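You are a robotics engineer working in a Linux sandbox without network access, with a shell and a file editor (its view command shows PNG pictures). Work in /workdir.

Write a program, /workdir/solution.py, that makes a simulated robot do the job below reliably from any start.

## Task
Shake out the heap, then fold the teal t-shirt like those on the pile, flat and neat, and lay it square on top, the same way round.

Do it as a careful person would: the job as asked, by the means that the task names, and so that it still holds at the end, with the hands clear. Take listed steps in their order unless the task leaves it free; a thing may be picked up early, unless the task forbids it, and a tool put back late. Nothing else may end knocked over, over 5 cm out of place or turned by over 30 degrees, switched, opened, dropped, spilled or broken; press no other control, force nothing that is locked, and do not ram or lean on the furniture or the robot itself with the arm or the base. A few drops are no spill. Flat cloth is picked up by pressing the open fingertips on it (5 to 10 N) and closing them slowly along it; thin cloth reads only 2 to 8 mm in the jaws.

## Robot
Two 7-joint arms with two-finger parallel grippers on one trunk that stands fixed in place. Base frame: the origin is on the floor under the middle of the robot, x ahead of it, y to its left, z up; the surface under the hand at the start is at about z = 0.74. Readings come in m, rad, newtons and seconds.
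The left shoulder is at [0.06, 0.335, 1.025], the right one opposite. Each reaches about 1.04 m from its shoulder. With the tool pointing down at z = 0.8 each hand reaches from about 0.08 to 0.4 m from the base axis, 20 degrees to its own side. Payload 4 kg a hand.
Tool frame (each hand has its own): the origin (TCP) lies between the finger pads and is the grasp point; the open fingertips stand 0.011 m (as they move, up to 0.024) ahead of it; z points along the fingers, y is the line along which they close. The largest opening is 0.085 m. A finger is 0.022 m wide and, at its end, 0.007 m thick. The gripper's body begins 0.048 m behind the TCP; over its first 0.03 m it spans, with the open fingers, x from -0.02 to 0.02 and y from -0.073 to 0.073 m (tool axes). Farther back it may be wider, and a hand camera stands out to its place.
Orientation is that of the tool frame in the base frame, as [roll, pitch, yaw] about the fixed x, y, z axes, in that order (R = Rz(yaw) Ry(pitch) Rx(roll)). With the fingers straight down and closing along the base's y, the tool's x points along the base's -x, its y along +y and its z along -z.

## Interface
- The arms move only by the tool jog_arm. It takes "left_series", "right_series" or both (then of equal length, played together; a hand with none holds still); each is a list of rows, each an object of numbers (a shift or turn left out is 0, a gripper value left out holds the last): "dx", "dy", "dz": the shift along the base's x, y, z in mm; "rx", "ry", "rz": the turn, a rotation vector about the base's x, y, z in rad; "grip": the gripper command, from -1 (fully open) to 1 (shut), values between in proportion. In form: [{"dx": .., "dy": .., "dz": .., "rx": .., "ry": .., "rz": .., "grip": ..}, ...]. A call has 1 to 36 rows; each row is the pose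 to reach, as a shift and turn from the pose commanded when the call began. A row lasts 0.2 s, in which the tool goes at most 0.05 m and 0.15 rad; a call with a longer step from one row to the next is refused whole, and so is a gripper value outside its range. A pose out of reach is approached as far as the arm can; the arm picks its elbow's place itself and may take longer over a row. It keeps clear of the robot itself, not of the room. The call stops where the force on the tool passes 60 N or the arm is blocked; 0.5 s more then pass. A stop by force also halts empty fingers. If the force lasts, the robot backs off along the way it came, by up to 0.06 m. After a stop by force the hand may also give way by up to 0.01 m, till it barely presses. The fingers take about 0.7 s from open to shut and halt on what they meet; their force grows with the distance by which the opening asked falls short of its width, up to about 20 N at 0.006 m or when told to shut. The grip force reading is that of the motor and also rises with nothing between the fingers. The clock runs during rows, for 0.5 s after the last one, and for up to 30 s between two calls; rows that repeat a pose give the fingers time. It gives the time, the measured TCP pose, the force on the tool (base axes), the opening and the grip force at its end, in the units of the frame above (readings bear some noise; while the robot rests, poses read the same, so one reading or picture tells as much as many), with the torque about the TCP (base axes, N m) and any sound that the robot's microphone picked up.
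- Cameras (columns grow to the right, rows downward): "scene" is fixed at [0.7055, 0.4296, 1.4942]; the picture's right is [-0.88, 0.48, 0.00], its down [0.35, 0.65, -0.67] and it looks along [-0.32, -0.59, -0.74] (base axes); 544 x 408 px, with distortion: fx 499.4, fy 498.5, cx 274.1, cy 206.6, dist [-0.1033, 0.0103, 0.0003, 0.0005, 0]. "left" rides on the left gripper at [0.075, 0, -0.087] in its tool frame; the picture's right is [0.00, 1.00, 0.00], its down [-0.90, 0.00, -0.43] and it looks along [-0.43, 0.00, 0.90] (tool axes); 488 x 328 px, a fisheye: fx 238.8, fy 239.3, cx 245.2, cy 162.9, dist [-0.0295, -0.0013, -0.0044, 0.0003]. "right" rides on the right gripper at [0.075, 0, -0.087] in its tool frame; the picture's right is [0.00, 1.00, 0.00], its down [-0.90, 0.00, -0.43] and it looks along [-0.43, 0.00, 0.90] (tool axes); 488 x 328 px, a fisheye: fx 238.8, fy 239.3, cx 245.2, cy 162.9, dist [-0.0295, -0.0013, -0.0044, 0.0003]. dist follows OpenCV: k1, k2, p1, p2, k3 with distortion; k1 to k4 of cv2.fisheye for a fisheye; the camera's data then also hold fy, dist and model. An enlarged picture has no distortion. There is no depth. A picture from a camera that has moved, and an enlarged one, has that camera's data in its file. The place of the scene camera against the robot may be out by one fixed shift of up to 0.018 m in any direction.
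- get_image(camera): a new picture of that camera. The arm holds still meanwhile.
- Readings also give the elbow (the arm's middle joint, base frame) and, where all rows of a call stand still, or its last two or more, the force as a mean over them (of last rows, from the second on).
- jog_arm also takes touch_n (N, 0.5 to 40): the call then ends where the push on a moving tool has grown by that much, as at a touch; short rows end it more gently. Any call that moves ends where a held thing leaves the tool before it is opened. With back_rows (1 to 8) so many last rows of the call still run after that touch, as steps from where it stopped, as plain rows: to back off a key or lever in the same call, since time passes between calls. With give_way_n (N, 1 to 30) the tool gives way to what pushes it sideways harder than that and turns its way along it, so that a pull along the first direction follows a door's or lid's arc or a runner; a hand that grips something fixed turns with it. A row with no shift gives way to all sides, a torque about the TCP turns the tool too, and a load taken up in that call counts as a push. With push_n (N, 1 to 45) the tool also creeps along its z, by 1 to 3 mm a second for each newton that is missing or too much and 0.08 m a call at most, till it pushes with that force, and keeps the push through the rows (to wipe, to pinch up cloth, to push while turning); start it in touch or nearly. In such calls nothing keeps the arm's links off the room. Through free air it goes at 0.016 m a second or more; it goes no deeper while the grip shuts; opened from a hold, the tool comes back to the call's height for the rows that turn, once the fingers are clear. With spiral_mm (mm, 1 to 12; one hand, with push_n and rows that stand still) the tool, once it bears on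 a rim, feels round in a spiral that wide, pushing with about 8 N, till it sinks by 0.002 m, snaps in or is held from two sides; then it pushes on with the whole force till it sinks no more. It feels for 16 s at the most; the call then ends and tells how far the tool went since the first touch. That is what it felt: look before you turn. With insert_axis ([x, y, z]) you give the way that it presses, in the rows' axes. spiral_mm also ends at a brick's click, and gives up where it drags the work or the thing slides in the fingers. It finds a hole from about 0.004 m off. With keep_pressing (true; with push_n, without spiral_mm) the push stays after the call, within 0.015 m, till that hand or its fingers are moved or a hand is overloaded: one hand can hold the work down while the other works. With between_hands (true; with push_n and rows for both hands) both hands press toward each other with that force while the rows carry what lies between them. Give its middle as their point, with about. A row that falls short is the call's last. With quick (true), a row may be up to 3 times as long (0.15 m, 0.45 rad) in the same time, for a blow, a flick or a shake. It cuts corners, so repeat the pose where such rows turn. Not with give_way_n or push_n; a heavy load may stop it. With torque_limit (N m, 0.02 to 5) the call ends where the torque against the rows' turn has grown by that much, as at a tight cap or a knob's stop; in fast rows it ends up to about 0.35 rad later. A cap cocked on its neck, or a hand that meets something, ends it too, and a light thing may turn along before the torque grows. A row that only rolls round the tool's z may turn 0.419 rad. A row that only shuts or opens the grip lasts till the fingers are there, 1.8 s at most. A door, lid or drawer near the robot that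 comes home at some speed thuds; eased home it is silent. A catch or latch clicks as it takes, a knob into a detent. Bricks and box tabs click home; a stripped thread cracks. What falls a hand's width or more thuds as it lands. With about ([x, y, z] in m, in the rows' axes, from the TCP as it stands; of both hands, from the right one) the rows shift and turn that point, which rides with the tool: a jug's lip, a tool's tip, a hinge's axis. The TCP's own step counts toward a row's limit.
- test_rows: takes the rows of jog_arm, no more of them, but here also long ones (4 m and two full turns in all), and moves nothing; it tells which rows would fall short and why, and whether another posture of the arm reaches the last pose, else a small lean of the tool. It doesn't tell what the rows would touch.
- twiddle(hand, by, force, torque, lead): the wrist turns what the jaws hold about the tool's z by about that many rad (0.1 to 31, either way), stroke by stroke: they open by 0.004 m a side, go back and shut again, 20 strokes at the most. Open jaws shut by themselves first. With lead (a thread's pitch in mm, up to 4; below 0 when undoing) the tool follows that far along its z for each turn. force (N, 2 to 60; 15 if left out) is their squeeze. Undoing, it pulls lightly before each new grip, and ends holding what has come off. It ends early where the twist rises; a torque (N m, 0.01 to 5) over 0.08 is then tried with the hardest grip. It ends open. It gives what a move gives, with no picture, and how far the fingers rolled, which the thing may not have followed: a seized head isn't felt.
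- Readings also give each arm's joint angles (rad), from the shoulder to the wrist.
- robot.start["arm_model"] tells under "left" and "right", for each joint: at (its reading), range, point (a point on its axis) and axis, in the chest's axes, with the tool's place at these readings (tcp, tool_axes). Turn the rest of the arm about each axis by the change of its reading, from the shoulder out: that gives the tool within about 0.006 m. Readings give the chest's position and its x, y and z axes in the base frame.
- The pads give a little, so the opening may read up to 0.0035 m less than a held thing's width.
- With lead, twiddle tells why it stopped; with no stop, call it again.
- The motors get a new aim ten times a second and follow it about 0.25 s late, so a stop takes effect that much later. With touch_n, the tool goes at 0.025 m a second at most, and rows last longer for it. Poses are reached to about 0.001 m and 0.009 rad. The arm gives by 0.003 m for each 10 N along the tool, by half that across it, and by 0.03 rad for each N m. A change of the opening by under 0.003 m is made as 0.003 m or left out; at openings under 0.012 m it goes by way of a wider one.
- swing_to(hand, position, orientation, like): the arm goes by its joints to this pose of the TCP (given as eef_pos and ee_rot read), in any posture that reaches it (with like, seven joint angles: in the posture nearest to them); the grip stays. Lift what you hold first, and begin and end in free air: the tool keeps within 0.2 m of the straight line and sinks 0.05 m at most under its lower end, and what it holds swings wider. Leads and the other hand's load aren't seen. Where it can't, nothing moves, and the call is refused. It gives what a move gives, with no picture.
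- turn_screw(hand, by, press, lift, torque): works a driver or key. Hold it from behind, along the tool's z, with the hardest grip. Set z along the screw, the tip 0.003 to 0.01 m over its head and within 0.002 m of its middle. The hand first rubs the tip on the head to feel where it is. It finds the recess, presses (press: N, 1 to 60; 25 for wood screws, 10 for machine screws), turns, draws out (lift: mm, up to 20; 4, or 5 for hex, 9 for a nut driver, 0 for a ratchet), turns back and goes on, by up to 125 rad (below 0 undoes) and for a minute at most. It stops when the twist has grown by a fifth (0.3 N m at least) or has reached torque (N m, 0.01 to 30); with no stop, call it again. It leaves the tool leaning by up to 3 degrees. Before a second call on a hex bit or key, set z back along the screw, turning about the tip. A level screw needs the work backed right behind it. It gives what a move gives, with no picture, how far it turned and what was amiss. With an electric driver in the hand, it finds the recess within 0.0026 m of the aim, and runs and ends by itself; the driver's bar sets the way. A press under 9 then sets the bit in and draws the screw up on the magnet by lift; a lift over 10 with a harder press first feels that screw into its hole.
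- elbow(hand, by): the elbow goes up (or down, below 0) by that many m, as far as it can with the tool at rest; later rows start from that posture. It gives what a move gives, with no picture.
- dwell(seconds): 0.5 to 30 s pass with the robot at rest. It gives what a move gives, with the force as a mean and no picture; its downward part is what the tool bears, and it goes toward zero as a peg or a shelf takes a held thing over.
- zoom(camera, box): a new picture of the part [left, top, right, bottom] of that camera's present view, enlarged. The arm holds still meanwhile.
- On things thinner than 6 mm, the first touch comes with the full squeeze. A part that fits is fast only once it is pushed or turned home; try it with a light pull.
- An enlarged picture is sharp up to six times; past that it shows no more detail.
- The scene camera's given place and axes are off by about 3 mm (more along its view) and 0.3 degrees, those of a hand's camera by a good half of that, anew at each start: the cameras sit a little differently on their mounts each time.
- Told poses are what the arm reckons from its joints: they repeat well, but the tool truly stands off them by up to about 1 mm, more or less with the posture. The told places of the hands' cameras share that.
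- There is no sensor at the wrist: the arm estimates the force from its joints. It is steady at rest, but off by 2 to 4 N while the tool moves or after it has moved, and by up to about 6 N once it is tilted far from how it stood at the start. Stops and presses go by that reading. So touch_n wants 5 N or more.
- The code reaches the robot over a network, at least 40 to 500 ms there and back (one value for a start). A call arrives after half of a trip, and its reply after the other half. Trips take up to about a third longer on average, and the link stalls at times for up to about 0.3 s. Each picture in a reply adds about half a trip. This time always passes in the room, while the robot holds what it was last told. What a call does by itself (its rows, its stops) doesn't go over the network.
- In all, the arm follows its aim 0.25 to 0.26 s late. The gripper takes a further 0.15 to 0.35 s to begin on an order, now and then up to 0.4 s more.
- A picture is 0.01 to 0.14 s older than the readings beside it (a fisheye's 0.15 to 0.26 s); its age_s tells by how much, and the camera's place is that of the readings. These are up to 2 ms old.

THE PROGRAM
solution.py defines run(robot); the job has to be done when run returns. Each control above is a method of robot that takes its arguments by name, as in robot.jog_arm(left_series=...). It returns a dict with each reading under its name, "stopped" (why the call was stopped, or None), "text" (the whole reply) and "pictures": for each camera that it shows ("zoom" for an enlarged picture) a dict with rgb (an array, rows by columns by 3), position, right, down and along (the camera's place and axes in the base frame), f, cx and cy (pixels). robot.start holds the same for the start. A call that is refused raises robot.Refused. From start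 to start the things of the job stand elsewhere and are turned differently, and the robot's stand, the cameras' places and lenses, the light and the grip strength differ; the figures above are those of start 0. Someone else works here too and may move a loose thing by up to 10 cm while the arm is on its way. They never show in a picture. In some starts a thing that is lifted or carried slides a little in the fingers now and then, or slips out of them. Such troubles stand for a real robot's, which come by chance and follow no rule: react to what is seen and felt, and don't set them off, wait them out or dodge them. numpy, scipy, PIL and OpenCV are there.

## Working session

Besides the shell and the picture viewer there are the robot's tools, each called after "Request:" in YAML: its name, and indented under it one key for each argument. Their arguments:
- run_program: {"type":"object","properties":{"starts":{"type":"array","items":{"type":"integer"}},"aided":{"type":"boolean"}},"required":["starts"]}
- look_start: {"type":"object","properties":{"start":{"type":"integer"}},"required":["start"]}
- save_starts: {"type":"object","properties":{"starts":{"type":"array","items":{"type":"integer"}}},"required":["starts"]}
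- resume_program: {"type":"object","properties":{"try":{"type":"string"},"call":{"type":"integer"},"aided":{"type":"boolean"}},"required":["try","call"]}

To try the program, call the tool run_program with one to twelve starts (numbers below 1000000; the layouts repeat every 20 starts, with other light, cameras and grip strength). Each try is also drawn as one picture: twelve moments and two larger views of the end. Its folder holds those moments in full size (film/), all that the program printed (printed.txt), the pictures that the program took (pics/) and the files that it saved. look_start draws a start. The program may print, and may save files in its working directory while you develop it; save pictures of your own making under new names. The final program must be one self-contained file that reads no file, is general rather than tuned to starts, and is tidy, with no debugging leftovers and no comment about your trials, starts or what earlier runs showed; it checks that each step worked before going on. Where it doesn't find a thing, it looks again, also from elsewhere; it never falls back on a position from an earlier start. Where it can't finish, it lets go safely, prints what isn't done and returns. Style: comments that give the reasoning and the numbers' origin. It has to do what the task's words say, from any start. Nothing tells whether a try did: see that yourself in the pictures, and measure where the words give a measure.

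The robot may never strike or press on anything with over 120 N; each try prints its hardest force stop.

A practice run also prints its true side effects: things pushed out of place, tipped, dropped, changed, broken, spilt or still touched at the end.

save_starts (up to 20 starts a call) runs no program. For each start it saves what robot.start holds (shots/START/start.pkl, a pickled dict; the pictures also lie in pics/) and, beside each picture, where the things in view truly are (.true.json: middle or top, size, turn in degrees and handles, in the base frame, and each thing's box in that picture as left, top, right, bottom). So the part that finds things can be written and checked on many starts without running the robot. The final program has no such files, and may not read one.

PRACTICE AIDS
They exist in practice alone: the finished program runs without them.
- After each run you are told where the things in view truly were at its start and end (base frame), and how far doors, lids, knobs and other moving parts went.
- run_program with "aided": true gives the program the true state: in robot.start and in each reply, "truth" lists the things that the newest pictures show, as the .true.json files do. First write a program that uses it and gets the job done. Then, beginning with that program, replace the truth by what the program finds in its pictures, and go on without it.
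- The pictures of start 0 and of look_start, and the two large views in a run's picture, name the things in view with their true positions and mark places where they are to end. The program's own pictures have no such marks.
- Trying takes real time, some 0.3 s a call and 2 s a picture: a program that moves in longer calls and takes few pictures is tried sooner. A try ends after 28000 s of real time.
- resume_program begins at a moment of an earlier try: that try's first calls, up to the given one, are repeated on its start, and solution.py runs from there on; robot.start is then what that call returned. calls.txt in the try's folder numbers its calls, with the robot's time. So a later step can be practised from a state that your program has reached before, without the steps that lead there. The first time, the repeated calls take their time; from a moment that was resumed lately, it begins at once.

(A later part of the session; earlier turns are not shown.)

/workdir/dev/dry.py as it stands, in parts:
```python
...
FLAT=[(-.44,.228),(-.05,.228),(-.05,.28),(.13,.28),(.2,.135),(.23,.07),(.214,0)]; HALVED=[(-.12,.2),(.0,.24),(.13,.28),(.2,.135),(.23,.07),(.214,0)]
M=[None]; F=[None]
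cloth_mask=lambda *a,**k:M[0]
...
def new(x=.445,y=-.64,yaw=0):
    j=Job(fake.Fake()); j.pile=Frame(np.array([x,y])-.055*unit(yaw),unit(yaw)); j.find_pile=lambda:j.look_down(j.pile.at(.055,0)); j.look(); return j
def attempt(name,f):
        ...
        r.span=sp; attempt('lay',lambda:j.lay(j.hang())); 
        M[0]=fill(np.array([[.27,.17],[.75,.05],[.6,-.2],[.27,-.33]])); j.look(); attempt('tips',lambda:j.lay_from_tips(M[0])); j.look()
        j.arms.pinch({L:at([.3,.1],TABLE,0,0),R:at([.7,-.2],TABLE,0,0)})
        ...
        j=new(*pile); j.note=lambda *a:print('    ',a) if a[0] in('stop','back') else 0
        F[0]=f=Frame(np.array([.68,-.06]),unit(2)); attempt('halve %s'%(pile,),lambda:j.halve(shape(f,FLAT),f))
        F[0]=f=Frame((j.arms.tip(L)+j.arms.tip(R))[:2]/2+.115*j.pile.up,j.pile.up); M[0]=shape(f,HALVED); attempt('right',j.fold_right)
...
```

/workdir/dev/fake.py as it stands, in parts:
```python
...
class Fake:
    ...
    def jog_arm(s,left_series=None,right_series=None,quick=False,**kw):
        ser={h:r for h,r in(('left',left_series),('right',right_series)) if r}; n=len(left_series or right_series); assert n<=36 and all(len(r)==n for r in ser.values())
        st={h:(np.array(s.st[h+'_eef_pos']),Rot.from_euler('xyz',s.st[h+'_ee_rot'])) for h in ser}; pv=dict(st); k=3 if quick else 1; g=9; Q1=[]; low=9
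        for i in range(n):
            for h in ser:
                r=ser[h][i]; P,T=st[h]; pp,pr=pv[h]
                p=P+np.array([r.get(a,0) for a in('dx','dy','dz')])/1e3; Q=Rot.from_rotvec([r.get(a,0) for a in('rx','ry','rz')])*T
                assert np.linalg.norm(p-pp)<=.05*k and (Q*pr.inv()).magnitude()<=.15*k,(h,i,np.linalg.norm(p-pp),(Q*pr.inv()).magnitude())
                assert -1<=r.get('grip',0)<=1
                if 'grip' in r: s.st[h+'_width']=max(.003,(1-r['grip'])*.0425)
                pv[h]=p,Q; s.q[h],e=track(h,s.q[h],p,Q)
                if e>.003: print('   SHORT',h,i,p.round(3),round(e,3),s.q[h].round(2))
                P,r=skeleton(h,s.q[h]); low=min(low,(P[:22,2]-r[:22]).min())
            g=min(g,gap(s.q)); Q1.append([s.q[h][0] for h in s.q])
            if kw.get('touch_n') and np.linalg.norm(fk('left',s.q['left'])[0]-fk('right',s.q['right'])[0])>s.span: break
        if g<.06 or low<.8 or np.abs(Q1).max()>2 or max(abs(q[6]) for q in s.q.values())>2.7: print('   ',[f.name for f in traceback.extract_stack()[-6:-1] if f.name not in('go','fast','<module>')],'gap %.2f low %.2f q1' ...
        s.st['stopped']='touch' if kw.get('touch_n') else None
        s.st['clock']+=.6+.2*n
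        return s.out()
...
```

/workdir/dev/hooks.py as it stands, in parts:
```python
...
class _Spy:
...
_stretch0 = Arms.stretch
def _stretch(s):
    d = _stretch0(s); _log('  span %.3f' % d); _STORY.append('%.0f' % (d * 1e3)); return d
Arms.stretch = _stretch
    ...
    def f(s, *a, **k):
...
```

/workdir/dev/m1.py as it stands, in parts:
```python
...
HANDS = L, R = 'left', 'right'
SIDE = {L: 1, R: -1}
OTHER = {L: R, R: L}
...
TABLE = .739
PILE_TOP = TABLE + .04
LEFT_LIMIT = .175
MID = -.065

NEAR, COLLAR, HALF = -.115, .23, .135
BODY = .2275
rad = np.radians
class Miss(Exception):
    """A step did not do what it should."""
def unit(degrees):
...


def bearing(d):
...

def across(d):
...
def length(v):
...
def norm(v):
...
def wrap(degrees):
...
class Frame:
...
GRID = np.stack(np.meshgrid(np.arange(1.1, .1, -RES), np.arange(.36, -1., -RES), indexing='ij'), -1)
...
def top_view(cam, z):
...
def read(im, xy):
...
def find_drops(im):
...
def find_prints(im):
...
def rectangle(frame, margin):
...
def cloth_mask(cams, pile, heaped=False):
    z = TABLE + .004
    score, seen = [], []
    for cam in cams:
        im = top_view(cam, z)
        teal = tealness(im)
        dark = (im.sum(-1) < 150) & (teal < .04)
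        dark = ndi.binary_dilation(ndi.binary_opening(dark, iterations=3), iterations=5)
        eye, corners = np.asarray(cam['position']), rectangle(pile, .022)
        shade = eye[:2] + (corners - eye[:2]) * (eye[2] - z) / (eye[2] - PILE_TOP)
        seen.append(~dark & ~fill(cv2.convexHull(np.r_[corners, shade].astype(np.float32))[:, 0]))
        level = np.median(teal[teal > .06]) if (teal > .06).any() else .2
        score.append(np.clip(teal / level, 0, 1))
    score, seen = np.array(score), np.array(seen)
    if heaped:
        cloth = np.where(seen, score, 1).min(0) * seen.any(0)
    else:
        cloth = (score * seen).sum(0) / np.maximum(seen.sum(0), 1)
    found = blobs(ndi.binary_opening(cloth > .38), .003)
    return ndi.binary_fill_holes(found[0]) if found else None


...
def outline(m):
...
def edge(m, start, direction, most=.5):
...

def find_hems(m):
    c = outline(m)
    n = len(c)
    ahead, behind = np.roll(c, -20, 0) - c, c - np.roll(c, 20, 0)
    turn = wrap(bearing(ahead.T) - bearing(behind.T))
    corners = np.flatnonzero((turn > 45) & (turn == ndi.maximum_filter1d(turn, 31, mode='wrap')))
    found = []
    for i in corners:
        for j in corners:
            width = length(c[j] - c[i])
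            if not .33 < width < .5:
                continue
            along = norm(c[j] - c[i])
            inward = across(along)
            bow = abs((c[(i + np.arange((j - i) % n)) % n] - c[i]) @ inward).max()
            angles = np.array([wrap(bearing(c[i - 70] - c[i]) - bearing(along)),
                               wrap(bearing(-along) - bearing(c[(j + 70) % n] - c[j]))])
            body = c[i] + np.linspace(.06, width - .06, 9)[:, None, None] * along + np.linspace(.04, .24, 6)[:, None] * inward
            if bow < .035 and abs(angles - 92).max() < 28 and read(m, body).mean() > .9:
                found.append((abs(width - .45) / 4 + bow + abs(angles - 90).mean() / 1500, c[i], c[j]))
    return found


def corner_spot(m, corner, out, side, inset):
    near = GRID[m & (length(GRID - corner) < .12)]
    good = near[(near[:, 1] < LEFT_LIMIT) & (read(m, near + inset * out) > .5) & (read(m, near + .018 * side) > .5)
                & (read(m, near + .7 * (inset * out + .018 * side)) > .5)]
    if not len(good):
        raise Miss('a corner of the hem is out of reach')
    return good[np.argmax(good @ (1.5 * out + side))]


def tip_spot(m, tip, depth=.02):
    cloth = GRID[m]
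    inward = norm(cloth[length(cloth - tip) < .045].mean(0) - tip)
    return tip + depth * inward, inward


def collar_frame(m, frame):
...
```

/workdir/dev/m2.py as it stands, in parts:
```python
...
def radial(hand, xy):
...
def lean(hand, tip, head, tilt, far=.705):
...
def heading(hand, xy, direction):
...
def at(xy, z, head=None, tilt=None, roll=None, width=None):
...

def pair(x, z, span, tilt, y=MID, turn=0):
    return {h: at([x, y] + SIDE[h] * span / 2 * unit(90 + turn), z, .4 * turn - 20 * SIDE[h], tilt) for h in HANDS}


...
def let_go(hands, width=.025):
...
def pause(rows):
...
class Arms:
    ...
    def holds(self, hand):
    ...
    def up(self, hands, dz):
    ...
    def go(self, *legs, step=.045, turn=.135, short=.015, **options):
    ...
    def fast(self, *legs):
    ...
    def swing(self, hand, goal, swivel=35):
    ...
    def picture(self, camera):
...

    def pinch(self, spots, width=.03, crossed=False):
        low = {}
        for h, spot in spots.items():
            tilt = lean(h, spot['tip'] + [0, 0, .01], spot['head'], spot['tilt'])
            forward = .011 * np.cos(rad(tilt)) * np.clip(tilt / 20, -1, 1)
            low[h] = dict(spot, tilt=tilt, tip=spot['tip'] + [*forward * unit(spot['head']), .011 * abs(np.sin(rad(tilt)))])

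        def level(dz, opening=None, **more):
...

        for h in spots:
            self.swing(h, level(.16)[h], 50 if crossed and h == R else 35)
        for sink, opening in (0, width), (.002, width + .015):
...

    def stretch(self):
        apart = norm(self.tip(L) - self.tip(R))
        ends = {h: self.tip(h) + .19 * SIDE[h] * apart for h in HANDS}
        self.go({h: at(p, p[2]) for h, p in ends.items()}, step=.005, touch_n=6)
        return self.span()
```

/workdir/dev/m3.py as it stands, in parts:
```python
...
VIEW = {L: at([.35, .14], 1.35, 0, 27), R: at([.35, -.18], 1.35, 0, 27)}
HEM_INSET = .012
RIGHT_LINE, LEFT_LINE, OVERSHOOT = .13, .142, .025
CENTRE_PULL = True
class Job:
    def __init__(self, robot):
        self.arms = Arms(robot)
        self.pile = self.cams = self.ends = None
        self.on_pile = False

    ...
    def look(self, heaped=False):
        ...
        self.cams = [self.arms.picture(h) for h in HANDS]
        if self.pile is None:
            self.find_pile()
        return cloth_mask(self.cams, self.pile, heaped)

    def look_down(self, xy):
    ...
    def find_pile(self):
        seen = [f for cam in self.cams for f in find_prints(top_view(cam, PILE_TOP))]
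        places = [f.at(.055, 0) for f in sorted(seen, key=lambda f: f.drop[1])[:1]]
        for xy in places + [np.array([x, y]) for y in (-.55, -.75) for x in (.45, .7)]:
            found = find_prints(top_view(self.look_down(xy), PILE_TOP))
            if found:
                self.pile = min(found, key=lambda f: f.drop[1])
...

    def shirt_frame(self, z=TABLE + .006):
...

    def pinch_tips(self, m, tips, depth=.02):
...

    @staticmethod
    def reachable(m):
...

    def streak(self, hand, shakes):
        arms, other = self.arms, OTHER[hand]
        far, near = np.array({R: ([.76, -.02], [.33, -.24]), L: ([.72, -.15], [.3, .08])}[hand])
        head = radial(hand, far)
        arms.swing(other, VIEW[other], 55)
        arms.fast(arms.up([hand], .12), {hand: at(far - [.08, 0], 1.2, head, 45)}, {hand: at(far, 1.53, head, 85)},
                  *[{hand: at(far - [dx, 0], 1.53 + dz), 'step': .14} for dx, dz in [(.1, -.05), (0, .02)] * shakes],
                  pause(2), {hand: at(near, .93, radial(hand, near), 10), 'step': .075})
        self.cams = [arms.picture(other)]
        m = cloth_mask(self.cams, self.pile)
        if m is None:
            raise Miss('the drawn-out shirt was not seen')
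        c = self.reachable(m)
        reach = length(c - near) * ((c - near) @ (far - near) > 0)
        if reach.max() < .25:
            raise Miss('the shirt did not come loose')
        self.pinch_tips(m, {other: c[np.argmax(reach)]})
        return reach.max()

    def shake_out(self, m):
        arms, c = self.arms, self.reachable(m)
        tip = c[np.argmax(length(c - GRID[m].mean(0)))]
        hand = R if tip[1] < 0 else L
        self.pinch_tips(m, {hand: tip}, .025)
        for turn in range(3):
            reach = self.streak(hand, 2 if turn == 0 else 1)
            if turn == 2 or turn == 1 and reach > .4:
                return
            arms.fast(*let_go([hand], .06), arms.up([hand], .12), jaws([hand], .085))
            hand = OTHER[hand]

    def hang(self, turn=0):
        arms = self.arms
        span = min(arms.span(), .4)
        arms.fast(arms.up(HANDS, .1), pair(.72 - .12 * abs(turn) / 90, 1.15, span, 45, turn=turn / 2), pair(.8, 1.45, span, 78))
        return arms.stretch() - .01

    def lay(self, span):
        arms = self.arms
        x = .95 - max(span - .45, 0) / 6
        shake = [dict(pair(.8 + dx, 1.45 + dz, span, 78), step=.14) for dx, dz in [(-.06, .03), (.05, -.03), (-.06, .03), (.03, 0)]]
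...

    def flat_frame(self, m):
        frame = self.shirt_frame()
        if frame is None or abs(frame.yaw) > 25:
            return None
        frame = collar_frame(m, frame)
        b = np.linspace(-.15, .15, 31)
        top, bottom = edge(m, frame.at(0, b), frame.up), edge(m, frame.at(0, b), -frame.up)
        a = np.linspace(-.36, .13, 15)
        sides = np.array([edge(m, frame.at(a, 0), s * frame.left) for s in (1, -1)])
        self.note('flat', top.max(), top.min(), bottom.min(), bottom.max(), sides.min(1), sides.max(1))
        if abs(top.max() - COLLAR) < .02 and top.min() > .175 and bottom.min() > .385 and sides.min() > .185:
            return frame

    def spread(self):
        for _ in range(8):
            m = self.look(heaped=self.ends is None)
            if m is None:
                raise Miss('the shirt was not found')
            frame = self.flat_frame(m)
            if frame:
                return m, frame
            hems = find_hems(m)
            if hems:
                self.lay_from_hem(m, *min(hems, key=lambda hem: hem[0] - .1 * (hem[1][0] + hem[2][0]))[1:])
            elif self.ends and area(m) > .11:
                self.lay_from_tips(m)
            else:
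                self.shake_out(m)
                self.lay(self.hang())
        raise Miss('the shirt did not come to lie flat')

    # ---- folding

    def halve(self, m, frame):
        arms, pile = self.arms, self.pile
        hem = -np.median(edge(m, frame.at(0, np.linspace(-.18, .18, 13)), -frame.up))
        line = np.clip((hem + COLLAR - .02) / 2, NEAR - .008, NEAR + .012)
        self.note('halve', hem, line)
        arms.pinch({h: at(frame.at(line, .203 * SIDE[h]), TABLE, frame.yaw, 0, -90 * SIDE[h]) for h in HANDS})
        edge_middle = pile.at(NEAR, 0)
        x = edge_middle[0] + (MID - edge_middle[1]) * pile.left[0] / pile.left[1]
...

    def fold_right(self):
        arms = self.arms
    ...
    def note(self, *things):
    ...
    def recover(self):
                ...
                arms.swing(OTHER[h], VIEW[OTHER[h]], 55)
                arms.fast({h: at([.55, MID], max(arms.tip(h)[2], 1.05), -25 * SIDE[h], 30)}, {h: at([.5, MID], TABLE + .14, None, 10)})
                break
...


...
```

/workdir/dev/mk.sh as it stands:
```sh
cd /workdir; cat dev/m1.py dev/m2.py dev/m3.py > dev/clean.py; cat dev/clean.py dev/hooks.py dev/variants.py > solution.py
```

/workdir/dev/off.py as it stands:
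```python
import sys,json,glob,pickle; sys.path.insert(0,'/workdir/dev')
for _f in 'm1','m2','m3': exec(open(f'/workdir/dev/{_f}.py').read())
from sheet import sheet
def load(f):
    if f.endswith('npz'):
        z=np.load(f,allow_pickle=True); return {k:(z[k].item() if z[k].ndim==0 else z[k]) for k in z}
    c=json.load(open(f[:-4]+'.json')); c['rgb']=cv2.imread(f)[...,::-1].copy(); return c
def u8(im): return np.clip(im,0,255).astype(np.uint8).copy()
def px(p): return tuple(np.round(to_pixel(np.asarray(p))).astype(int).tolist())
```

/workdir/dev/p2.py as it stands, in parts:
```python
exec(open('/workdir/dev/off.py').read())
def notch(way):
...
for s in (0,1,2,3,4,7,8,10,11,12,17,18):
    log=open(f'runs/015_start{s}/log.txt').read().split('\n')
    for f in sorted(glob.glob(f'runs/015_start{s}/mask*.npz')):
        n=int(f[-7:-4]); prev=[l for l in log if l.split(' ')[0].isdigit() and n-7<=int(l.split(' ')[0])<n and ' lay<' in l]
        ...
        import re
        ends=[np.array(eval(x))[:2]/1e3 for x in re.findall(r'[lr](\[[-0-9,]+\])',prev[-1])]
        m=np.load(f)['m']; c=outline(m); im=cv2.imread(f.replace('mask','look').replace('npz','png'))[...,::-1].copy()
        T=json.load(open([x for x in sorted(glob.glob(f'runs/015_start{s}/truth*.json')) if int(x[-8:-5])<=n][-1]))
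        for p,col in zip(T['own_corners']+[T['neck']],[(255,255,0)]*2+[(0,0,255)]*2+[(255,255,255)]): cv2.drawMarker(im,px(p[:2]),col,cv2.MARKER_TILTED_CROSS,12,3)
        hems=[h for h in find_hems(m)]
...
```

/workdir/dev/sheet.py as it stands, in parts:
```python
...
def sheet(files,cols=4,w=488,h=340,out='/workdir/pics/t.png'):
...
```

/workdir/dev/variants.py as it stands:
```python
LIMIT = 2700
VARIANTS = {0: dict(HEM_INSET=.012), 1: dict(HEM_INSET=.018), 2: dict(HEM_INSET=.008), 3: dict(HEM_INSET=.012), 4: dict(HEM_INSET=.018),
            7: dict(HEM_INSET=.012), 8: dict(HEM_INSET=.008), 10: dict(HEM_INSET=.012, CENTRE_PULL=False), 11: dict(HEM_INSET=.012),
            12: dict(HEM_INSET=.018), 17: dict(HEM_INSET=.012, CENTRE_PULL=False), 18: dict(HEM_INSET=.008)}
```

View /workdir/pics/t.png

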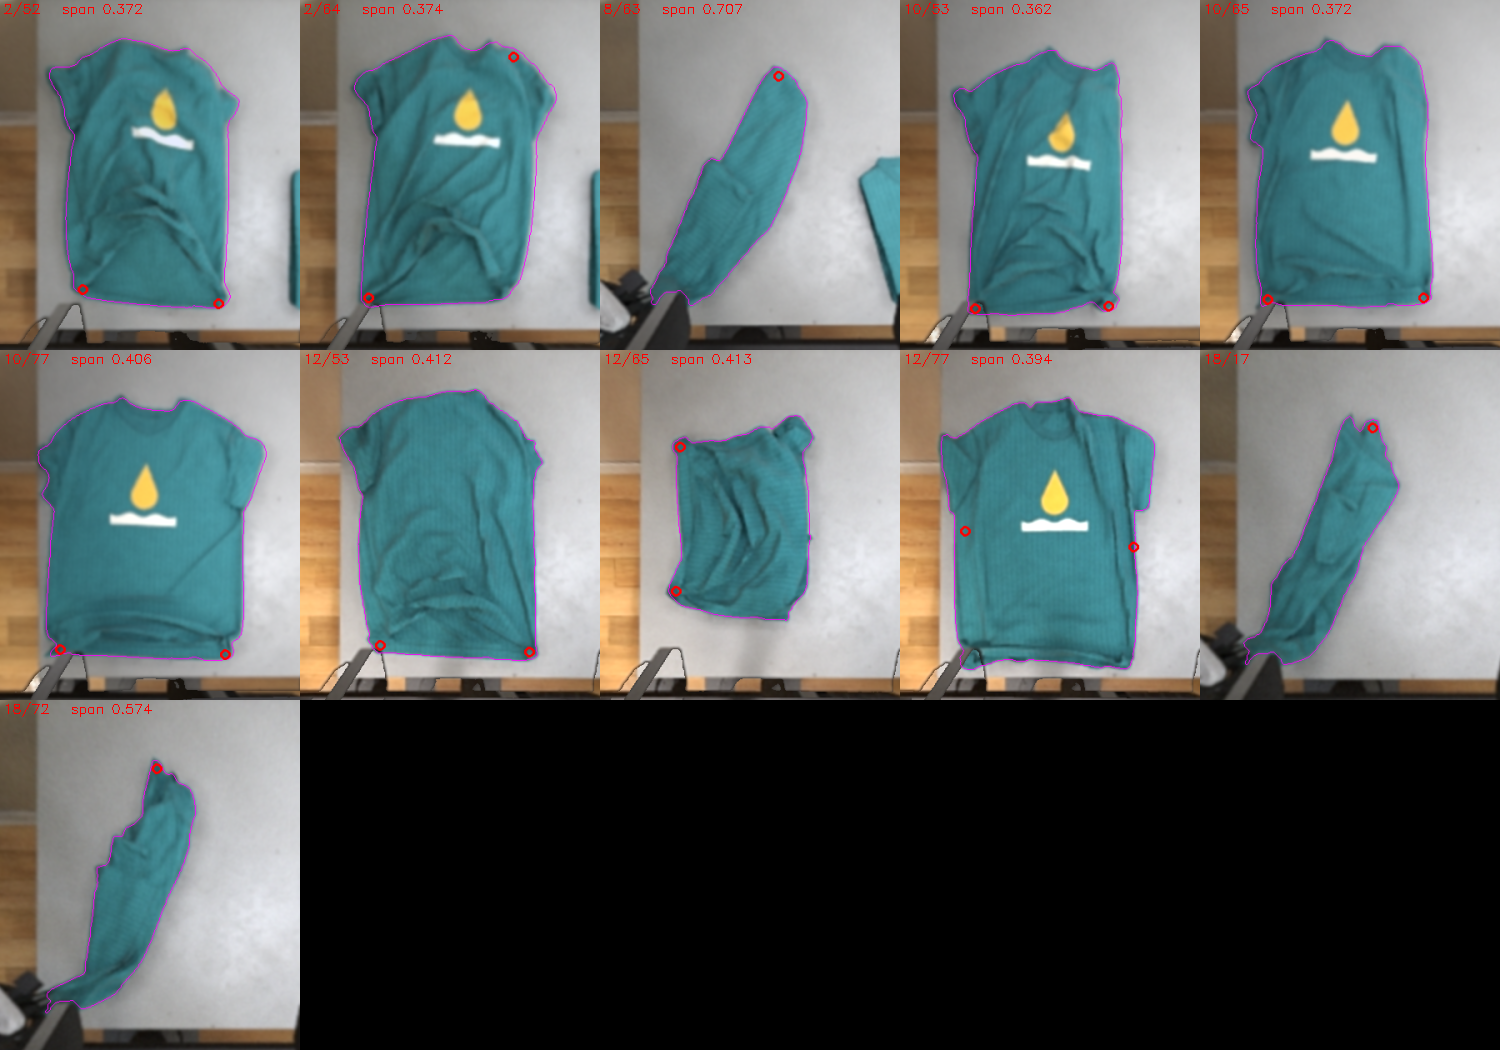

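```bash
cd /workdir; python3 - <<'E'
import re
def sub(f,a,b,n=1):
    s=open(f).read(); assert s.count(a)>=1,(f,a); open(f,'w').write(s.replace(a,b) if n==0 else s.replace(a,b,n))
def between(f,a,b,new):
    s=open(f).read(); i=s.index(a); j=s.index(b,i); open(f,'w').write(s[:i]+new+s[j:])
m1,m2,m3='dev/m1.py','dev/m2.py','dev/m3.py'
sub(m1,"MID = -.065\n","")
between(m1,"def find_hems(m):","    corners = np","""def turns(c, steps):
    return wrap(bearing((np.roll(c, -steps, 0) - c).T) - bearing((c - np.roll(c, steps, 0)).T))


def stretch_of(c, i, j):
    return c[(i + np.arange((j - i) % len(c) + 1)) % len(c)]


def within_reach(xy):
    return (xy[:, 1] < LEFT_LIMIT) & (xy[:, 0] > .225) & (xy[:, 0] < .96)


def best(c, score):
    if not within_reach(c).any():
        raise Miss('the shirt is out of reach')
    return np.argmax(np.where(within_reach(c), score, -np.inf))


def notch(way):
    if len(way) < 3:
        return .1
    hull = cv2.convexHull(np.r_[way, way[[0, -1]] + across(norm(way[-1] - way[0]))].astype(np.float32))
    return max(cv2.pointPolygonTest(hull, p.tolist(), True) for p in way)


def neighbouring_tips(m, ends):
    c = outline(m)
    peak = best(c, c[:, 0] + .06 * np.clip(turns(c, 15) / 90, 0, 1))
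    left, right = (best(c, c @ [-.6, side] - 9 * np.maximum(length(c - end) - .14, 0)) for end, side in zip(ends, (1, -1)))
    cost = {}
    for end, way in (left, stretch_of(c, peak, left)), (right, stretch_of(c, right, peak)):
        cost[end] = length(c[peak] - c[end]) + 8 * notch(way[way[:, 0] > ends[0][0] + .09])
    return c[peak], c[min(cost, key=cost.get)]


def find_hems(m):
    c = outline(m)
    n = len(c)
    turn = turns(c, 20)
""")
sub(m1,"abs((c[(i + np.arange((j - i) % n)) % n] - c[i]) @ inward)","abs((stretch_of(c, i, j) - c[i]) @ inward)")
between(m1,"def corner_spot","def tip_spot","""def corner_spot(m, corner, out, side):
    near = GRID[m & (length(GRID - corner) < .12)]
    margins = HEM_INSET * out, SIDE_INSET * side, .7 * (HEM_INSET * out + SIDE_INSET * side)
    good = near[np.all([read(m, near + margin) > .5 for margin in margins], 0)]
    return good[best(good, good @ (1.5 * out + side))]


""")
sub(m2,"def pair(x, z, span, tilt, y=MID, turn=0):\n    return {h: at([x, y]","def pair(x, y, z, span, tilt, turn=0):\n    return {h: at([x, y]")
between(m2,"    def pinch(self","    def stretch","""    def pinch(self, spots, width=.03, crossed=False, least=.001):
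        low = {}
        for h, spot in spots.items():
            tilt = lean(h, spot['tip'] + [0, 0, .01], spot['head'], spot['tilt'])
            forward = .011 * np.cos(rad(tilt)) * np.clip(tilt / 20, -1, 1)
            low[h] = dict(spot, tilt=tilt, tip=spot['tip'] + [*forward * unit(spot['head']), .007 * abs(np.sin(rad(tilt)))])

        def level(dz, opening=None, **more):
            return dict({h: dict(s, tip=s['tip'] + [0, 0, dz], width=opening) for h, s in low.items()}, **more)

        approach = [level(.16)] if self.held else []
        for h in () if self.held else spots:
            self.swing(h, level(.16)[h], 50 if crossed and h == R else 35)
        for sink, opening, enough in (SINK, width, least), (SINK + .0015, width + .012, .001):
            self.fast(*approach, level(.07, opening), level(.018, step=.04), level(.004 - sink), level(-sink),
                      *[level(.0005 * k - sink, opening * (1 - k / 4)) for k in (1, 2, 3, 4)], level(.004 - sink, rows=2))
            self.held |= {h for h in low if self.holds(h) and self.last[h + '_width'] > enough}
            low, approach = {h: s for h, s in low.items() if h not in self.held}, []
            if not low:
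                return
            self.fast(*let_go(low))
        raise Miss('the fingers got no cloth')

""")
between(m2,"    def stretch","        self.go({h: at(p","""    def stretch(self, most=.78):
        apart = norm(self.tip(L) - self.tip(R)) * max(most - self.span(), .01) / 2
        ends = {h: self.tip(h) + SIDE[h] * apart for h in HANDS}
""")
sub(m3,"HEM_INSET = .012\n","HEM_INSET, SIDE_INSET, SINK, IRON, TENT_INSET = .02, .018, .002, False, .02\n")
sub(m3,"self.pile = self.cams = self.ends = None","self.pile = self.cams = self.middle = self.ends = self.span = None")
sub(m3,"""        if self.pile is None:
            self.find_pile()
""","""        if self.pile is None or any(.025 < length(f.drop - self.pile.drop) < .14 for f in find_prints(top_view(self.cams[1], PILE_TOP))):
            self.find_pile()
""")
sub(m3,"""f.drop[1])
                return
""","""f.drop[1])
                self.middle = np.clip((LEFT_LIMIT + .015 + rectangle(self.pile, 0)[:, 1].max()) / 2, -.13, -.06)
                return
""")
between(m3,"    @staticmethod","    def flat_frame","""    def streak(self, hand, shakes):
        arms, other = self.arms, OTHER[hand]
        far, near = np.array({R: ([.76, -.02], [.33, -.24]), L: ([.72, -.15], [.3, .08])}[hand])
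        head = radial(hand, far)
        arms.fast({**arms.up([hand], .12), other: dict(VIEW[other], width=.085)}, {hand: at(far - [.08, 0], 1.2, head, 45)},
                  {hand: at(far, 1.53, head, 85)},
                  *[{hand: at(far - [dx, 0], 1.53 + dz), 'step': .14} for dx, dz in [(.1, -.05), (0, .02)] * shakes],
                  pause(2), {hand: at(near, .93, radial(hand, near), 10), 'step': .075})
        self.cams = [arms.picture(other)]
        m = cloth_mask(self.cams, self.pile)
        if m is None:
            raise Miss('the drawn-out shirt was not seen')
        c = outline(m)
        tip = c[best(c, length(c - near) * ((c - near) @ (far - near) > 0))]
        if length(tip - near) < .25:
            raise Miss('the shirt did not come loose')
        self.pinch_tips(m, {other: tip})

    def shake_out(self, m):
        arms, c = self.arms, outline(m)
        tip = c[best(c, length(c - GRID[m].mean(0)))]
        hand = R if tip[1] < 0 else L
        self.pinch_tips(m, {hand: tip}, .025)
        self.streak(hand, 2)
        arms.fast(*let_go([hand], .06), arms.up([hand], .1))
        self.streak(OTHER[hand], 1)

    def hang(self, turn=0):
        arms, y = self.arms, self.middle
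        span = min(arms.span() - .02, .55)
        arms.fast(arms.up(HANDS, .1), pair(.72 - .12 * abs(turn) / 90, y, 1.15, min(span, .45), 45, turn / 2), pair(.8, y, 1.45, span, 78))
        return arms.stretch() - .008

    def put_down(self, x, y, span, turn=0):
        arms = self.arms
        if IRON and span < .5:
            arms.go(pair(x, y, TABLE + .02, span, 0, turn), dict(pair(x, y, TABLE + .003, span, 0, turn), step=.01), *let_go(HANDS, .045), step=.03)
        else:
            arms.go(pair(x, y, TABLE + .02, min(span, .46), 0, turn), *let_go(HANDS, .03), step=.03)
        self.ends, self.span = [arms.tip(h)[:2] for h in HANDS], span

    def lay(self, span):
        y, x = self.middle, .94 - max(span - .45, 0) / 6
        shake = [dict(pair(.8 + dx, y, 1.45 + dz, span, 78), step=.14) for dx, dz in [(-.06, .03), (.05, -.03), (-.06, .03), (.03, 0)]]
        self.arms.fast(*shake, dict(pair(x, y, 1.43, span, 88), step=.04), pause(4), dict(pair(x - .07, y, 1.38, span, 80), step=.045),
                       dict(pair(.34, y, .86, min(span, .6), 10), step=.06))
        self.put_down(.27, y, span)

    def pinch_hem(self, m, corners, out):
        side = norm(corners[L] - corners[R])
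        spots = {}
        for h in HANDS:
            xy = corner_spot(m, corners[h], out, SIDE[h] * side)
            spots[h] = at(xy, TABLE, heading(h, xy, out), 0)
        self.arms.pinch(spots, .04, least=.003)
        return np.clip(wrap(bearing(side) - 90), -90, 90)

    def change_hands(self, span):
        self.arms.fast(pair(.7, -.12, 1.44, span, 65, -45), pair(.6, -.15, 1.36, span, 45, -90),
                       dict(pair(.58, -.15, 1.03, span, 15, -90), step=.07), dict(pair(.57, .02, .82, span, 10, -90), step=.06))
        self.put_down(.57, .1, span, -90)
        corners = dict(zip((R, L), self.ends))
        m = self.look()
        if m is None:
            raise Miss('the shirt was not seen')
        return self.hang(self.pinch_hem(m, corners, np.array([0., 1])))

    def lay_from_hem(self, m, first, second):
        face_up = any(length(GRID[d].mean(0) - self.pile.drop) > .15
                      for cam in self.cams for d, _ in find_drops(top_view(cam, TABLE + .006)))
        corners = {L: first, R: second} if face_up else {L: second, R: first}
        crossed = corners[L][1] < corners[R][1]
        if crossed:
            corners = {h: corners[OTHER[h]] for h in HANDS}
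        span = self.hang(self.pinch_hem(m, corners, -across(norm(second - first))))
        if crossed and span < .5:
            span = self.change_hands(span)
        self.lay(span)

    def lay_from_tips(self, m, tips):
        self.pinch_tips(m, dict(zip(HANDS, sorted(tips, key=lambda p: -p[1]))), .018)
        self.lay(self.hang())

    def lay_again(self, m):
        c = outline(m)
        hems = [(cost, a, b) for cost, a, b in find_hems(m)
                if norm(b - a)[1] > .75 or norm(b - a)[1] < -.75 and .385 < self.span < .5]
        if hems:
            self.lay_from_hem(m, *min(hems, key=lambda hem: hem[0] + .1 * self.span * 0 - .1 * (hem[1][0] + hem[2][0]))[1:])
        elif self.span < .5 and np.ptp(c[:, 0]) > .52:
            self.lay_from_tips(m, [c[best(c, c @ [1, side])] for side in (.8, -.8)])
        else:
            self.lay_from_tips(m, neighbouring_tips(m, self.ends))

""")
sub(m3," + .1 * self.span * 0","")
between(m3,"    def flat_frame","    def fold_right","""    def flat_frame(self, m):
        frame = self.shirt_frame()
        if frame is None or abs(frame.yaw) > 25:
            return None
        frame = collar_frame(m, frame)
        b = np.linspace(-.15, .15, 31)
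        top, bottom = edge(m, frame.at(0, b), frame.up), edge(m, frame.at(0, b), -frame.up)
        a = np.linspace(-.25, .13, 15)
        sides = np.array([edge(m, frame.at(a, 0), s * frame.left) for s in (1, -1)])
        self.note('flat', top.max(), top.min(), bottom.min(), bottom.max(), sides.min(1), sides[:, 5], sides.max(1))
        if abs(top.max() - COLLAR) < .02 and top.min() > .175 and bottom.min() > .37 and sides.min() > .19:
            return frame

    def spread(self):
        for turn in range(12):
            m = self.look(heaped=self.ends is None)
            if m is None:
                raise Miss('the shirt was not found')
            frame = self.flat_frame(m)
            if frame:
                return m, frame
            if self.ends and np.ptp(GRID[m][:, 0]) > .2:
                self.lay_again(m)
            else:
                self.shake_out(m)
                self.lay(self.hang())
        raise Miss('the shirt did not come to lie flat')

    # ---- folding

    def halve(self, m, frame):
        arms, pile = self.arms, self.pile
        line = NEAR - .003
        b = {h: SIDE[h] * (min(edge(m, frame.at(line, 0), SIDE[h] * frame.left), BODY + .005) - TENT_INSET) for h in HANDS}
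        arms.pinch({h: at(frame.at(line, b[h]), TABLE, frame.yaw, 0, -90 * SIDE[h]) for h in HANDS}, .035, least=.003)
        span = arms.span()
        edge_middle = pile.at(NEAR, 0)
        x = edge_middle[0] + (self.middle - edge_middle[1]) * pile.left[0] / pile.left[1]
        goal = Frame(np.array([np.clip(x, .27 + .2 * abs(pile.up[1]), .38), self.middle]), pile.up)

        def ridge(a, z, tilt):
            return {h: at(goal.at(a, span / 2 * SIDE[h]), TABLE + z, goal.yaw, tilt, -90 * SIDE[h]) for h in HANDS}

        arms.go(arms.up(HANDS, .03), ridge(.4, .375, 15), step=.035)
        span = arms.stretch(2 * BODY) - .01
        self.note('tent', b[L], b[R], span)
        arms.go(ridge(.355, .33, 10), ridge(.035, .045, -10), ridge(0, .015, -10), *let_go(HANDS), step=.03)

""")
sub(m3,"[.55, MID]","[.55, -.06]"); sub(m3,"[.5, MID]","[.5, -.06]")
E
sed -i 's/^def _stretch(s):/def _stretch(s, *a):/; s/d = _stretch0(s);/d = _stretch0(s, *a);/' dev/hooks.py
python3 - <<'E'
s=open('/workdir/dev/dry.py').read()
s=s.replace("j.find_pile=lambda:j.look_down(j.pile.at(.055,0)); j.look()","j.middle=np.clip((.19+rectangle(j.pile,0)[:,1].max())/2,-.13,-.06); j.find_pile=lambda:j.look_down(j.pile.at(.055,0)); j.look()")
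s=s.replace("j.lay_from_tips(M[0])","j.lay_again(M[0])").replace("max(.003,","max(.004,")
s=s.replace("M=[None]","find_prints=lambda *a:[]; top_view=lambda *a:None\nM=[None]").replace("attempt('halve","j.arms.robot.span=.43; attempt('halve")
open('/workdir/dev/dry.py','w').write(s)
E
sed -i 's/max(.003,(1/max(.004,(1/' dev/fake.py; sh dev/mk.sh; mkdir -p /tmp/w; cd /tmp/w && python3 /workdir/dev/dry.py uf
```

```text
    ['new', 'look', 'clear'] gap 0.23 low 0.97 q1 [0.1 0. ] [0.1 0. ] [np.float64(2.7), np.float64(2.4)]
streak right
streak left
    ['streak', 'pinch_tips', 'pinch'] gap 0.08 low 0.84 q1 [-0.3 -2.6] [-0.3 -1.2] [np.float64(-0.5), np.float64(0.1)]
    [] gap 0.06 low 0.97 q1 [-0.7 -2.6] [-0.3 -2.6] [np.float64(-0.2), np.float64(0.1)]
streak right
    ['attempt', '<lambda>', 'streak'] gap 0.12 low 0.88 q1 [-1.3 -2.6] [-1.  -1.1] [np.float64(-0.7), np.float64(0.7)]
    ['streak', 'pinch_tips', 'pinch'] gap 0.23 low 0.84 q1 [-2.6 -1.3] [-1.4 -1.3] [np.float64(-0.2), np.float64(0.7)]
lay
    ['attempt', '<lambda>', 'hang'] gap 0.22 low 0.89 q1 [-2.5 -1.4] [-2.2 -0.8] [np.float64(0.7), np.float64(0.5)]
    ['attempt', '<lambda>', 'hang', 'stretch'] gap 0.50 low 0.97 q1 [-2.7 -0.9] [-2.5 -0.8] [np.float64(0.9), np.float64(0.7)]
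    ['attempt', '<lambda>', 'lay'] gap 0.35 low 0.96 q1 [-2.8 -1.6] [-1.5 -0.7] [np.float64(1.0), np.float64(0.6)]
tips
lay
tipsTraceback (most recent call last):
  File "/workdir/dev/dry.py", line 24, in <module>
    M[0]=fill(np.array([[.27,.17],[.75,.05],[.6,-.2],[.27,-.33]])); j.look(); attempt('tips',lambda:j.lay_again(M[0])); j.look()
                                                                              ~~~~~~~^^^^^^^^^^^^^^^^^^^^^^^^^^^^^^^^^
  File "/workdir/dev/dry.py", line 14, in attempt
    try: f()
         ~^^
  File "/workdir/dev/dry.py", line 24, in <lambda>
    M[0]=fill(np.array([[.27,.17],[.75,.05],[.6,-.2],[.27,-.33]])); j.look(); attempt('tips',lambda:j.lay_again(M[0])); j.look()
                                                                                                    ~~~~~~~~~~~^^^^^^
  File "<string>", line 632, in lay_again
  File "<string>", line 612, in lay_from_hem
  File "<string>", line 613, in <genexpr>
  File "<string>", line 120, in find_drops
  File "<string>", line 89, in tealness
TypeError: 'NoneType' object is not subscriptable
```

```bash
cd /workdir; cat > dev/ed.py <<'E'
m1,m2,m3='/workdir/dev/m1.py','/workdir/dev/m2.py','/workdir/dev/m3.py'
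def sub(f,a,b,n=1):
    s=open(f).read(); assert s.count(a)>=1,(f,a); open(f,'w').write(s.replace(a,b) if n==0 else s.replace(a,b,n))
def between(f,a,b,new):
    s=open(f).read(); i=s.index(a); j=s.index(b,i); open(f,'w').write(s[:i]+new+s[j:])
E
python3 - <<'E'
exec(open('/workdir/dev/ed.py').read())
sub(m2,"""        approach = [level(.16)] if self.held else []
        for h in () if self.held else spots:""","""        for h in spots:""")
sub(m2,"*approach, level(.07","level(.07")
sub(m2,"low, approach = {h: s for h, s in low.items() if h not in self.held}, []","low = {h: s for h, s in low.items() if h not in self.held}")
sub(m3,"""        arms.fast({**arms.up([hand], .12), other: dict(VIEW[other], width=.085)}, {hand: at(far - [.08, 0], 1.2, head, 45)},
                  {hand: at(far, 1.53, head, 85)},
""","""        arms.swing(other, VIEW[other], 55)
        arms.fast({**arms.up([hand], .12), other: dict(width=.085)}, {hand: at(far - [.08, 0], 1.2, head, 45)},
                  {hand: at(far, 1.53, head, 85)},
""")
s=open('/workdir/dev/dry.py').read()
s=s.replace("find_prints=lambda *a:[]; ","find_prints=find_drops=lambda *a:[]; ")
open('/workdir/dev/dry.py','w').write(s)
E
sh dev/mk.sh; cd /tmp/w && python3 /workdir/dev/dry.py uf
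```

```text
    ['new', 'look', 'clear'] gap 0.23 low 0.97 q1 [0.1 0. ] [0.1 0. ] [np.float64(2.7), np.float64(2.4)]
streak right
streak left
streak right
lay
tips
lay
tips
    ['lay_again', 'lay_from_hem', 'change_hands'] gap 0.17 low 0.92 q1 [-0.2 -2.1] [ 0.2 -1. ] [np.float64(0.5), np.float64(-1.1)]
    ['lay_from_hem', 'change_hands', 'hang'] gap 0.29 low 0.89 q1 [-2.5 -0.7] [0.  0.3] [np.float64(0.5), np.float64(0.6)]
    ['lay_from_hem', 'change_hands', 'hang', 'stretch'] gap 0.39 low 0.97 q1 [-2.5 -0.7] [-2.5 -0.7] [np.float64(0.5), np.float64(0.6)]
    ['lay_again', 'lay_from_hem', 'lay'] gap 0.32 low 0.96 q1 [-2.8 -1.1] [-1.5 -0.4] [np.float64(0.4), np.float64(0.4)]
    ['new', 'look', 'clear'] gap 0.23 low 0.97 q1 [0.1 0. ] [0.1 0. ] [np.float64(2.7), np.float64(2.4)]
hem 170
hem 190
hem 0
    ['<lambda>', 'lay_from_hem', 'change_hands'] gap 0.17 low 0.92 q1 [-0.2 -2.2] [ 0.2 -1. ] [np.float64(0.5), np.float64(-1.1)]
hem -80
    ['new', 'look', 'clear'] gap 0.23 low 0.97 q1 [0.1 0. ] [0.1 0. ] [np.float64(2.7), np.float64(2.4)]
halve (0.445, -0.64, 10)
right
     ('stop', np.float64(0.16800000000000015))
    ['attempt', 'fold_right'] gap 0.03 low 0.83 q1 [ 0.4 -0.7] [1.3 0.2] [np.float64(-0.0), np.float64(0.4)]
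left
    swing gap 0.02 ['<lambda>', 'fold_left', 'pinch']
    ['<lambda>', 'fold_left', 'pinch'] gap 0.03 low 0.85 q1 [ 1.2 -0.9] [ 1.2 -0.8] [np.float64(-0.3), np.float64(-0.1)]
     ('back', np.float64(0.12599999999999997))
    ['attempt', '<lambda>', 'fold_left'] gap 0.03 low 0.87 q1 [ 1.2 -0.9] [ 1.3 -0.9] [np.float64(-0.4), np.float64(0.4)]
    ['attempt', '<lambda>', 'fold_left'] gap 0.03 low 0.87 q1 [ 1.3 -0.9] [ 1.3 -0.7] [np.float64(-0.2), np.float64(0.1)]
    ['<lambda>', 'fold_left', 'clear'] gap 0.04 low 0.94 q1 [ 1.3 -0.7] [ 1.3 -0.7] [np.float64(-0.2), np.float64(0.1)]
  clock 48.0
    ['new', 'look', 'clear'] gap 0.23 low 0.97 q1 [0.1 0. ] [0.1 0. ] [np.float64(2.7), np.float64(2.4)]
halve (0.449, -0.648, -12.5)
right
     ('stop', np.float64(0.1180000000000001))
left
     ('back', np.float64(0.17))
    ['attempt', '<lambda>', 'fold_left'] gap 0.01 low 0.88 q1 [ 1.1 -0.9] [ 1.3 -0.8] [np.float64(-0.3), np.float64(0.2)]
    ['attempt', '<lambda>', 'fold_left'] gap 0.02 low 0.87 q1 [ 1.1 -0.9] [ 1.3 -0.7] [np.float64(0.0), np.float64(-0.2)]
  clock 48.800000000000004
    ['new', 'look', 'clear'] gap 0.23 low 0.97 q1 [0.1 0. ] [0.1 0. ] [np.float64(2.7), np.float64(2.4)]
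halve (0.454, -0.504, 16.6)
right
     ('stop', np.float64(0.05600000000000005))
left
    swing gap 0.04 ['<lambda>', 'fold_left', 'pinch']
    ['<lambda>', 'fold_left', 'pinch'] gap 0.05 low 0.87 q1 [ 1.1 -0.7] [ 1.1 -0.6] [np.float64(-0.3), np.float64(-0.4)]
     ('back', np.float64(0.17))
    ['attempt', '<lambda>', 'fold_left'] gap 0.04 low 0.88 q1 [ 1.1 -0.8] [ 1.2 -0.6] [np.float64(-0.1), np.float64(0.3)]
    ['attempt', '<lambda>', 'fold_left'] gap 0.04 low 0.87 q1 [ 1.2 -0.8] [ 1.2 -0.4] [np.float64(-0.2), np.float64(-0.1)]
  clock 49.199999999999996
    ['new', 'look', 'clear'] gap 0.23 low 0.97 q1 [0.1 0. ] [0.1 0. ] [np.float64(2.7), np.float64(2.4)]
halve (0.418, -0.5, -16)
right
     ('stop', np.float64(0.0))
    ['attempt', 'fold_right'] gap 0.01 low 0.86 q1 [ 0.1 -0.9] [1.4 0.1] [np.float64(-0.0), np.float64(0.1)]
    ['attempt', 'fold_right'] gap 0.01 low 0.86 q1 [ 1.4 -0.9] [ 1.4 -0.9] [np.float64(-0.0), np.float64(0.1)]
    ['attempt', 'fold_right', 'clear'] gap 0.00 low 0.93 q1 [ 1.4 -0.9] [ 1.4 -0.9] [np.float64(-0.0), np.float64(0.2)]
left
     ('back', np.float64(0.17))
    ['attempt', '<lambda>', 'fold_left'] gap 0.04 low 0.88 q1 [ 1. -1.] [ 1.2 -0.7] [np.float64(-0.4), np.float64(-0.1)]
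    ['attempt', '<lambda>', 'fold_left'] gap 0.04 low 0.87 q1 [ 1.1 -1. ] [ 1.2 -0.5] [np.float64(-0.1), np.float64(-0.5)]
  clock 48.599999999999994
```

```bash
cd /workdir; python3 - <<'E'
s=open('dev/variants.py').read(); s=s[:s.index('LIMIT')]
s+='''LIMIT = 3200
VARIANTS = {0: dict(), 2: dict(IRON=True), 5: dict(SIDE_INSET=.01), 6: dict(SIDE_INSET=.01, IRON=True), 7: dict(SINK=.003), 9: dict(SINK=.003, IRON=True),
            10: dict(CENTRE_PULL=False), 12: dict(IRON=True, TENT_INSET=.012), 13: dict(SIDE_INSET=.01, HEM_INSET=.03, TENT_INSET=.012), 14: dict(SIDE_INSET=.01, IRON=True, CENTRE_PULL=False),
            15: dict(HEM_INSET=.03), 19: dict(SINK=.003, SIDE_INSET=.01, IRON=True)}
'''
open('dev/variants.py','w').write(s)
E
sh dev/mk.sh; python3 - <<'E'
exec(open('/workdir/dev/off.py').read())
import re
HEM_INSET=.02
ims=[]
for s in (0,1,2,3,4,7,8,10,11,12,17,18):
    log=open(f'runs/015_start{s}/log.txt').read().split('\n')
    for f in sorted(glob.glob(f'runs/015_start{s}/mask*.npz')):
        n=int(f[-7:-4]); prev=[l for l in log if l.split(' ')[0].isdigit() and n-7<=int(l.split(' ')[0])<n and ' lay<' in l]
        if not prev: continue
        j=Job.__new__(Job); j.ends=[np.array(eval(x))[:2]/1e3 for x in re.findall(r'[lr](\[[-0-9,]+\])',prev[-1])]
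        j.span=float([l for l in log[:log.index(prev[-1])] if 'span' in l][-1].split()[1])
        m=np.load(f)['m']; im=cv2.imread(f.replace('mask','look').replace('npz','png'))[...,::-1].copy()
        T=json.load(open([x for x in sorted(glob.glob(f'runs/015_start{s}/truth*.json')) if int(x[-8:-5])<=n][-1]))
        for p,col in zip(T['own_corners']+[T['neck']],[(255,255,0)]*2+[(0,0,255)]*2+[(255,255,255)]): cv2.drawMarker(im,px(p[:2]),col,cv2.MARKER_TILTED_CROSS,12,3)
        def hem(m,a,b):
            o=-across(norm(b-a)); cv2.line(im,px(corner_spot(m,a,o,norm(a-b))),px(corner_spot(m,b,o,norm(b-a))),(255,128,0),3)
        j.lay_from_hem=hem; j.lay_from_tips=lambda m,t:cv2.line(im,px(t[0]),px(t[1]),(255,0,0),3)
        j.lay_again(m); ims.append(('%d/%d %.2f'%(s,n,j.span),im[70:470,40:440]))
sheet(ims,9,165,165)
E
```

```text
(no output)
```

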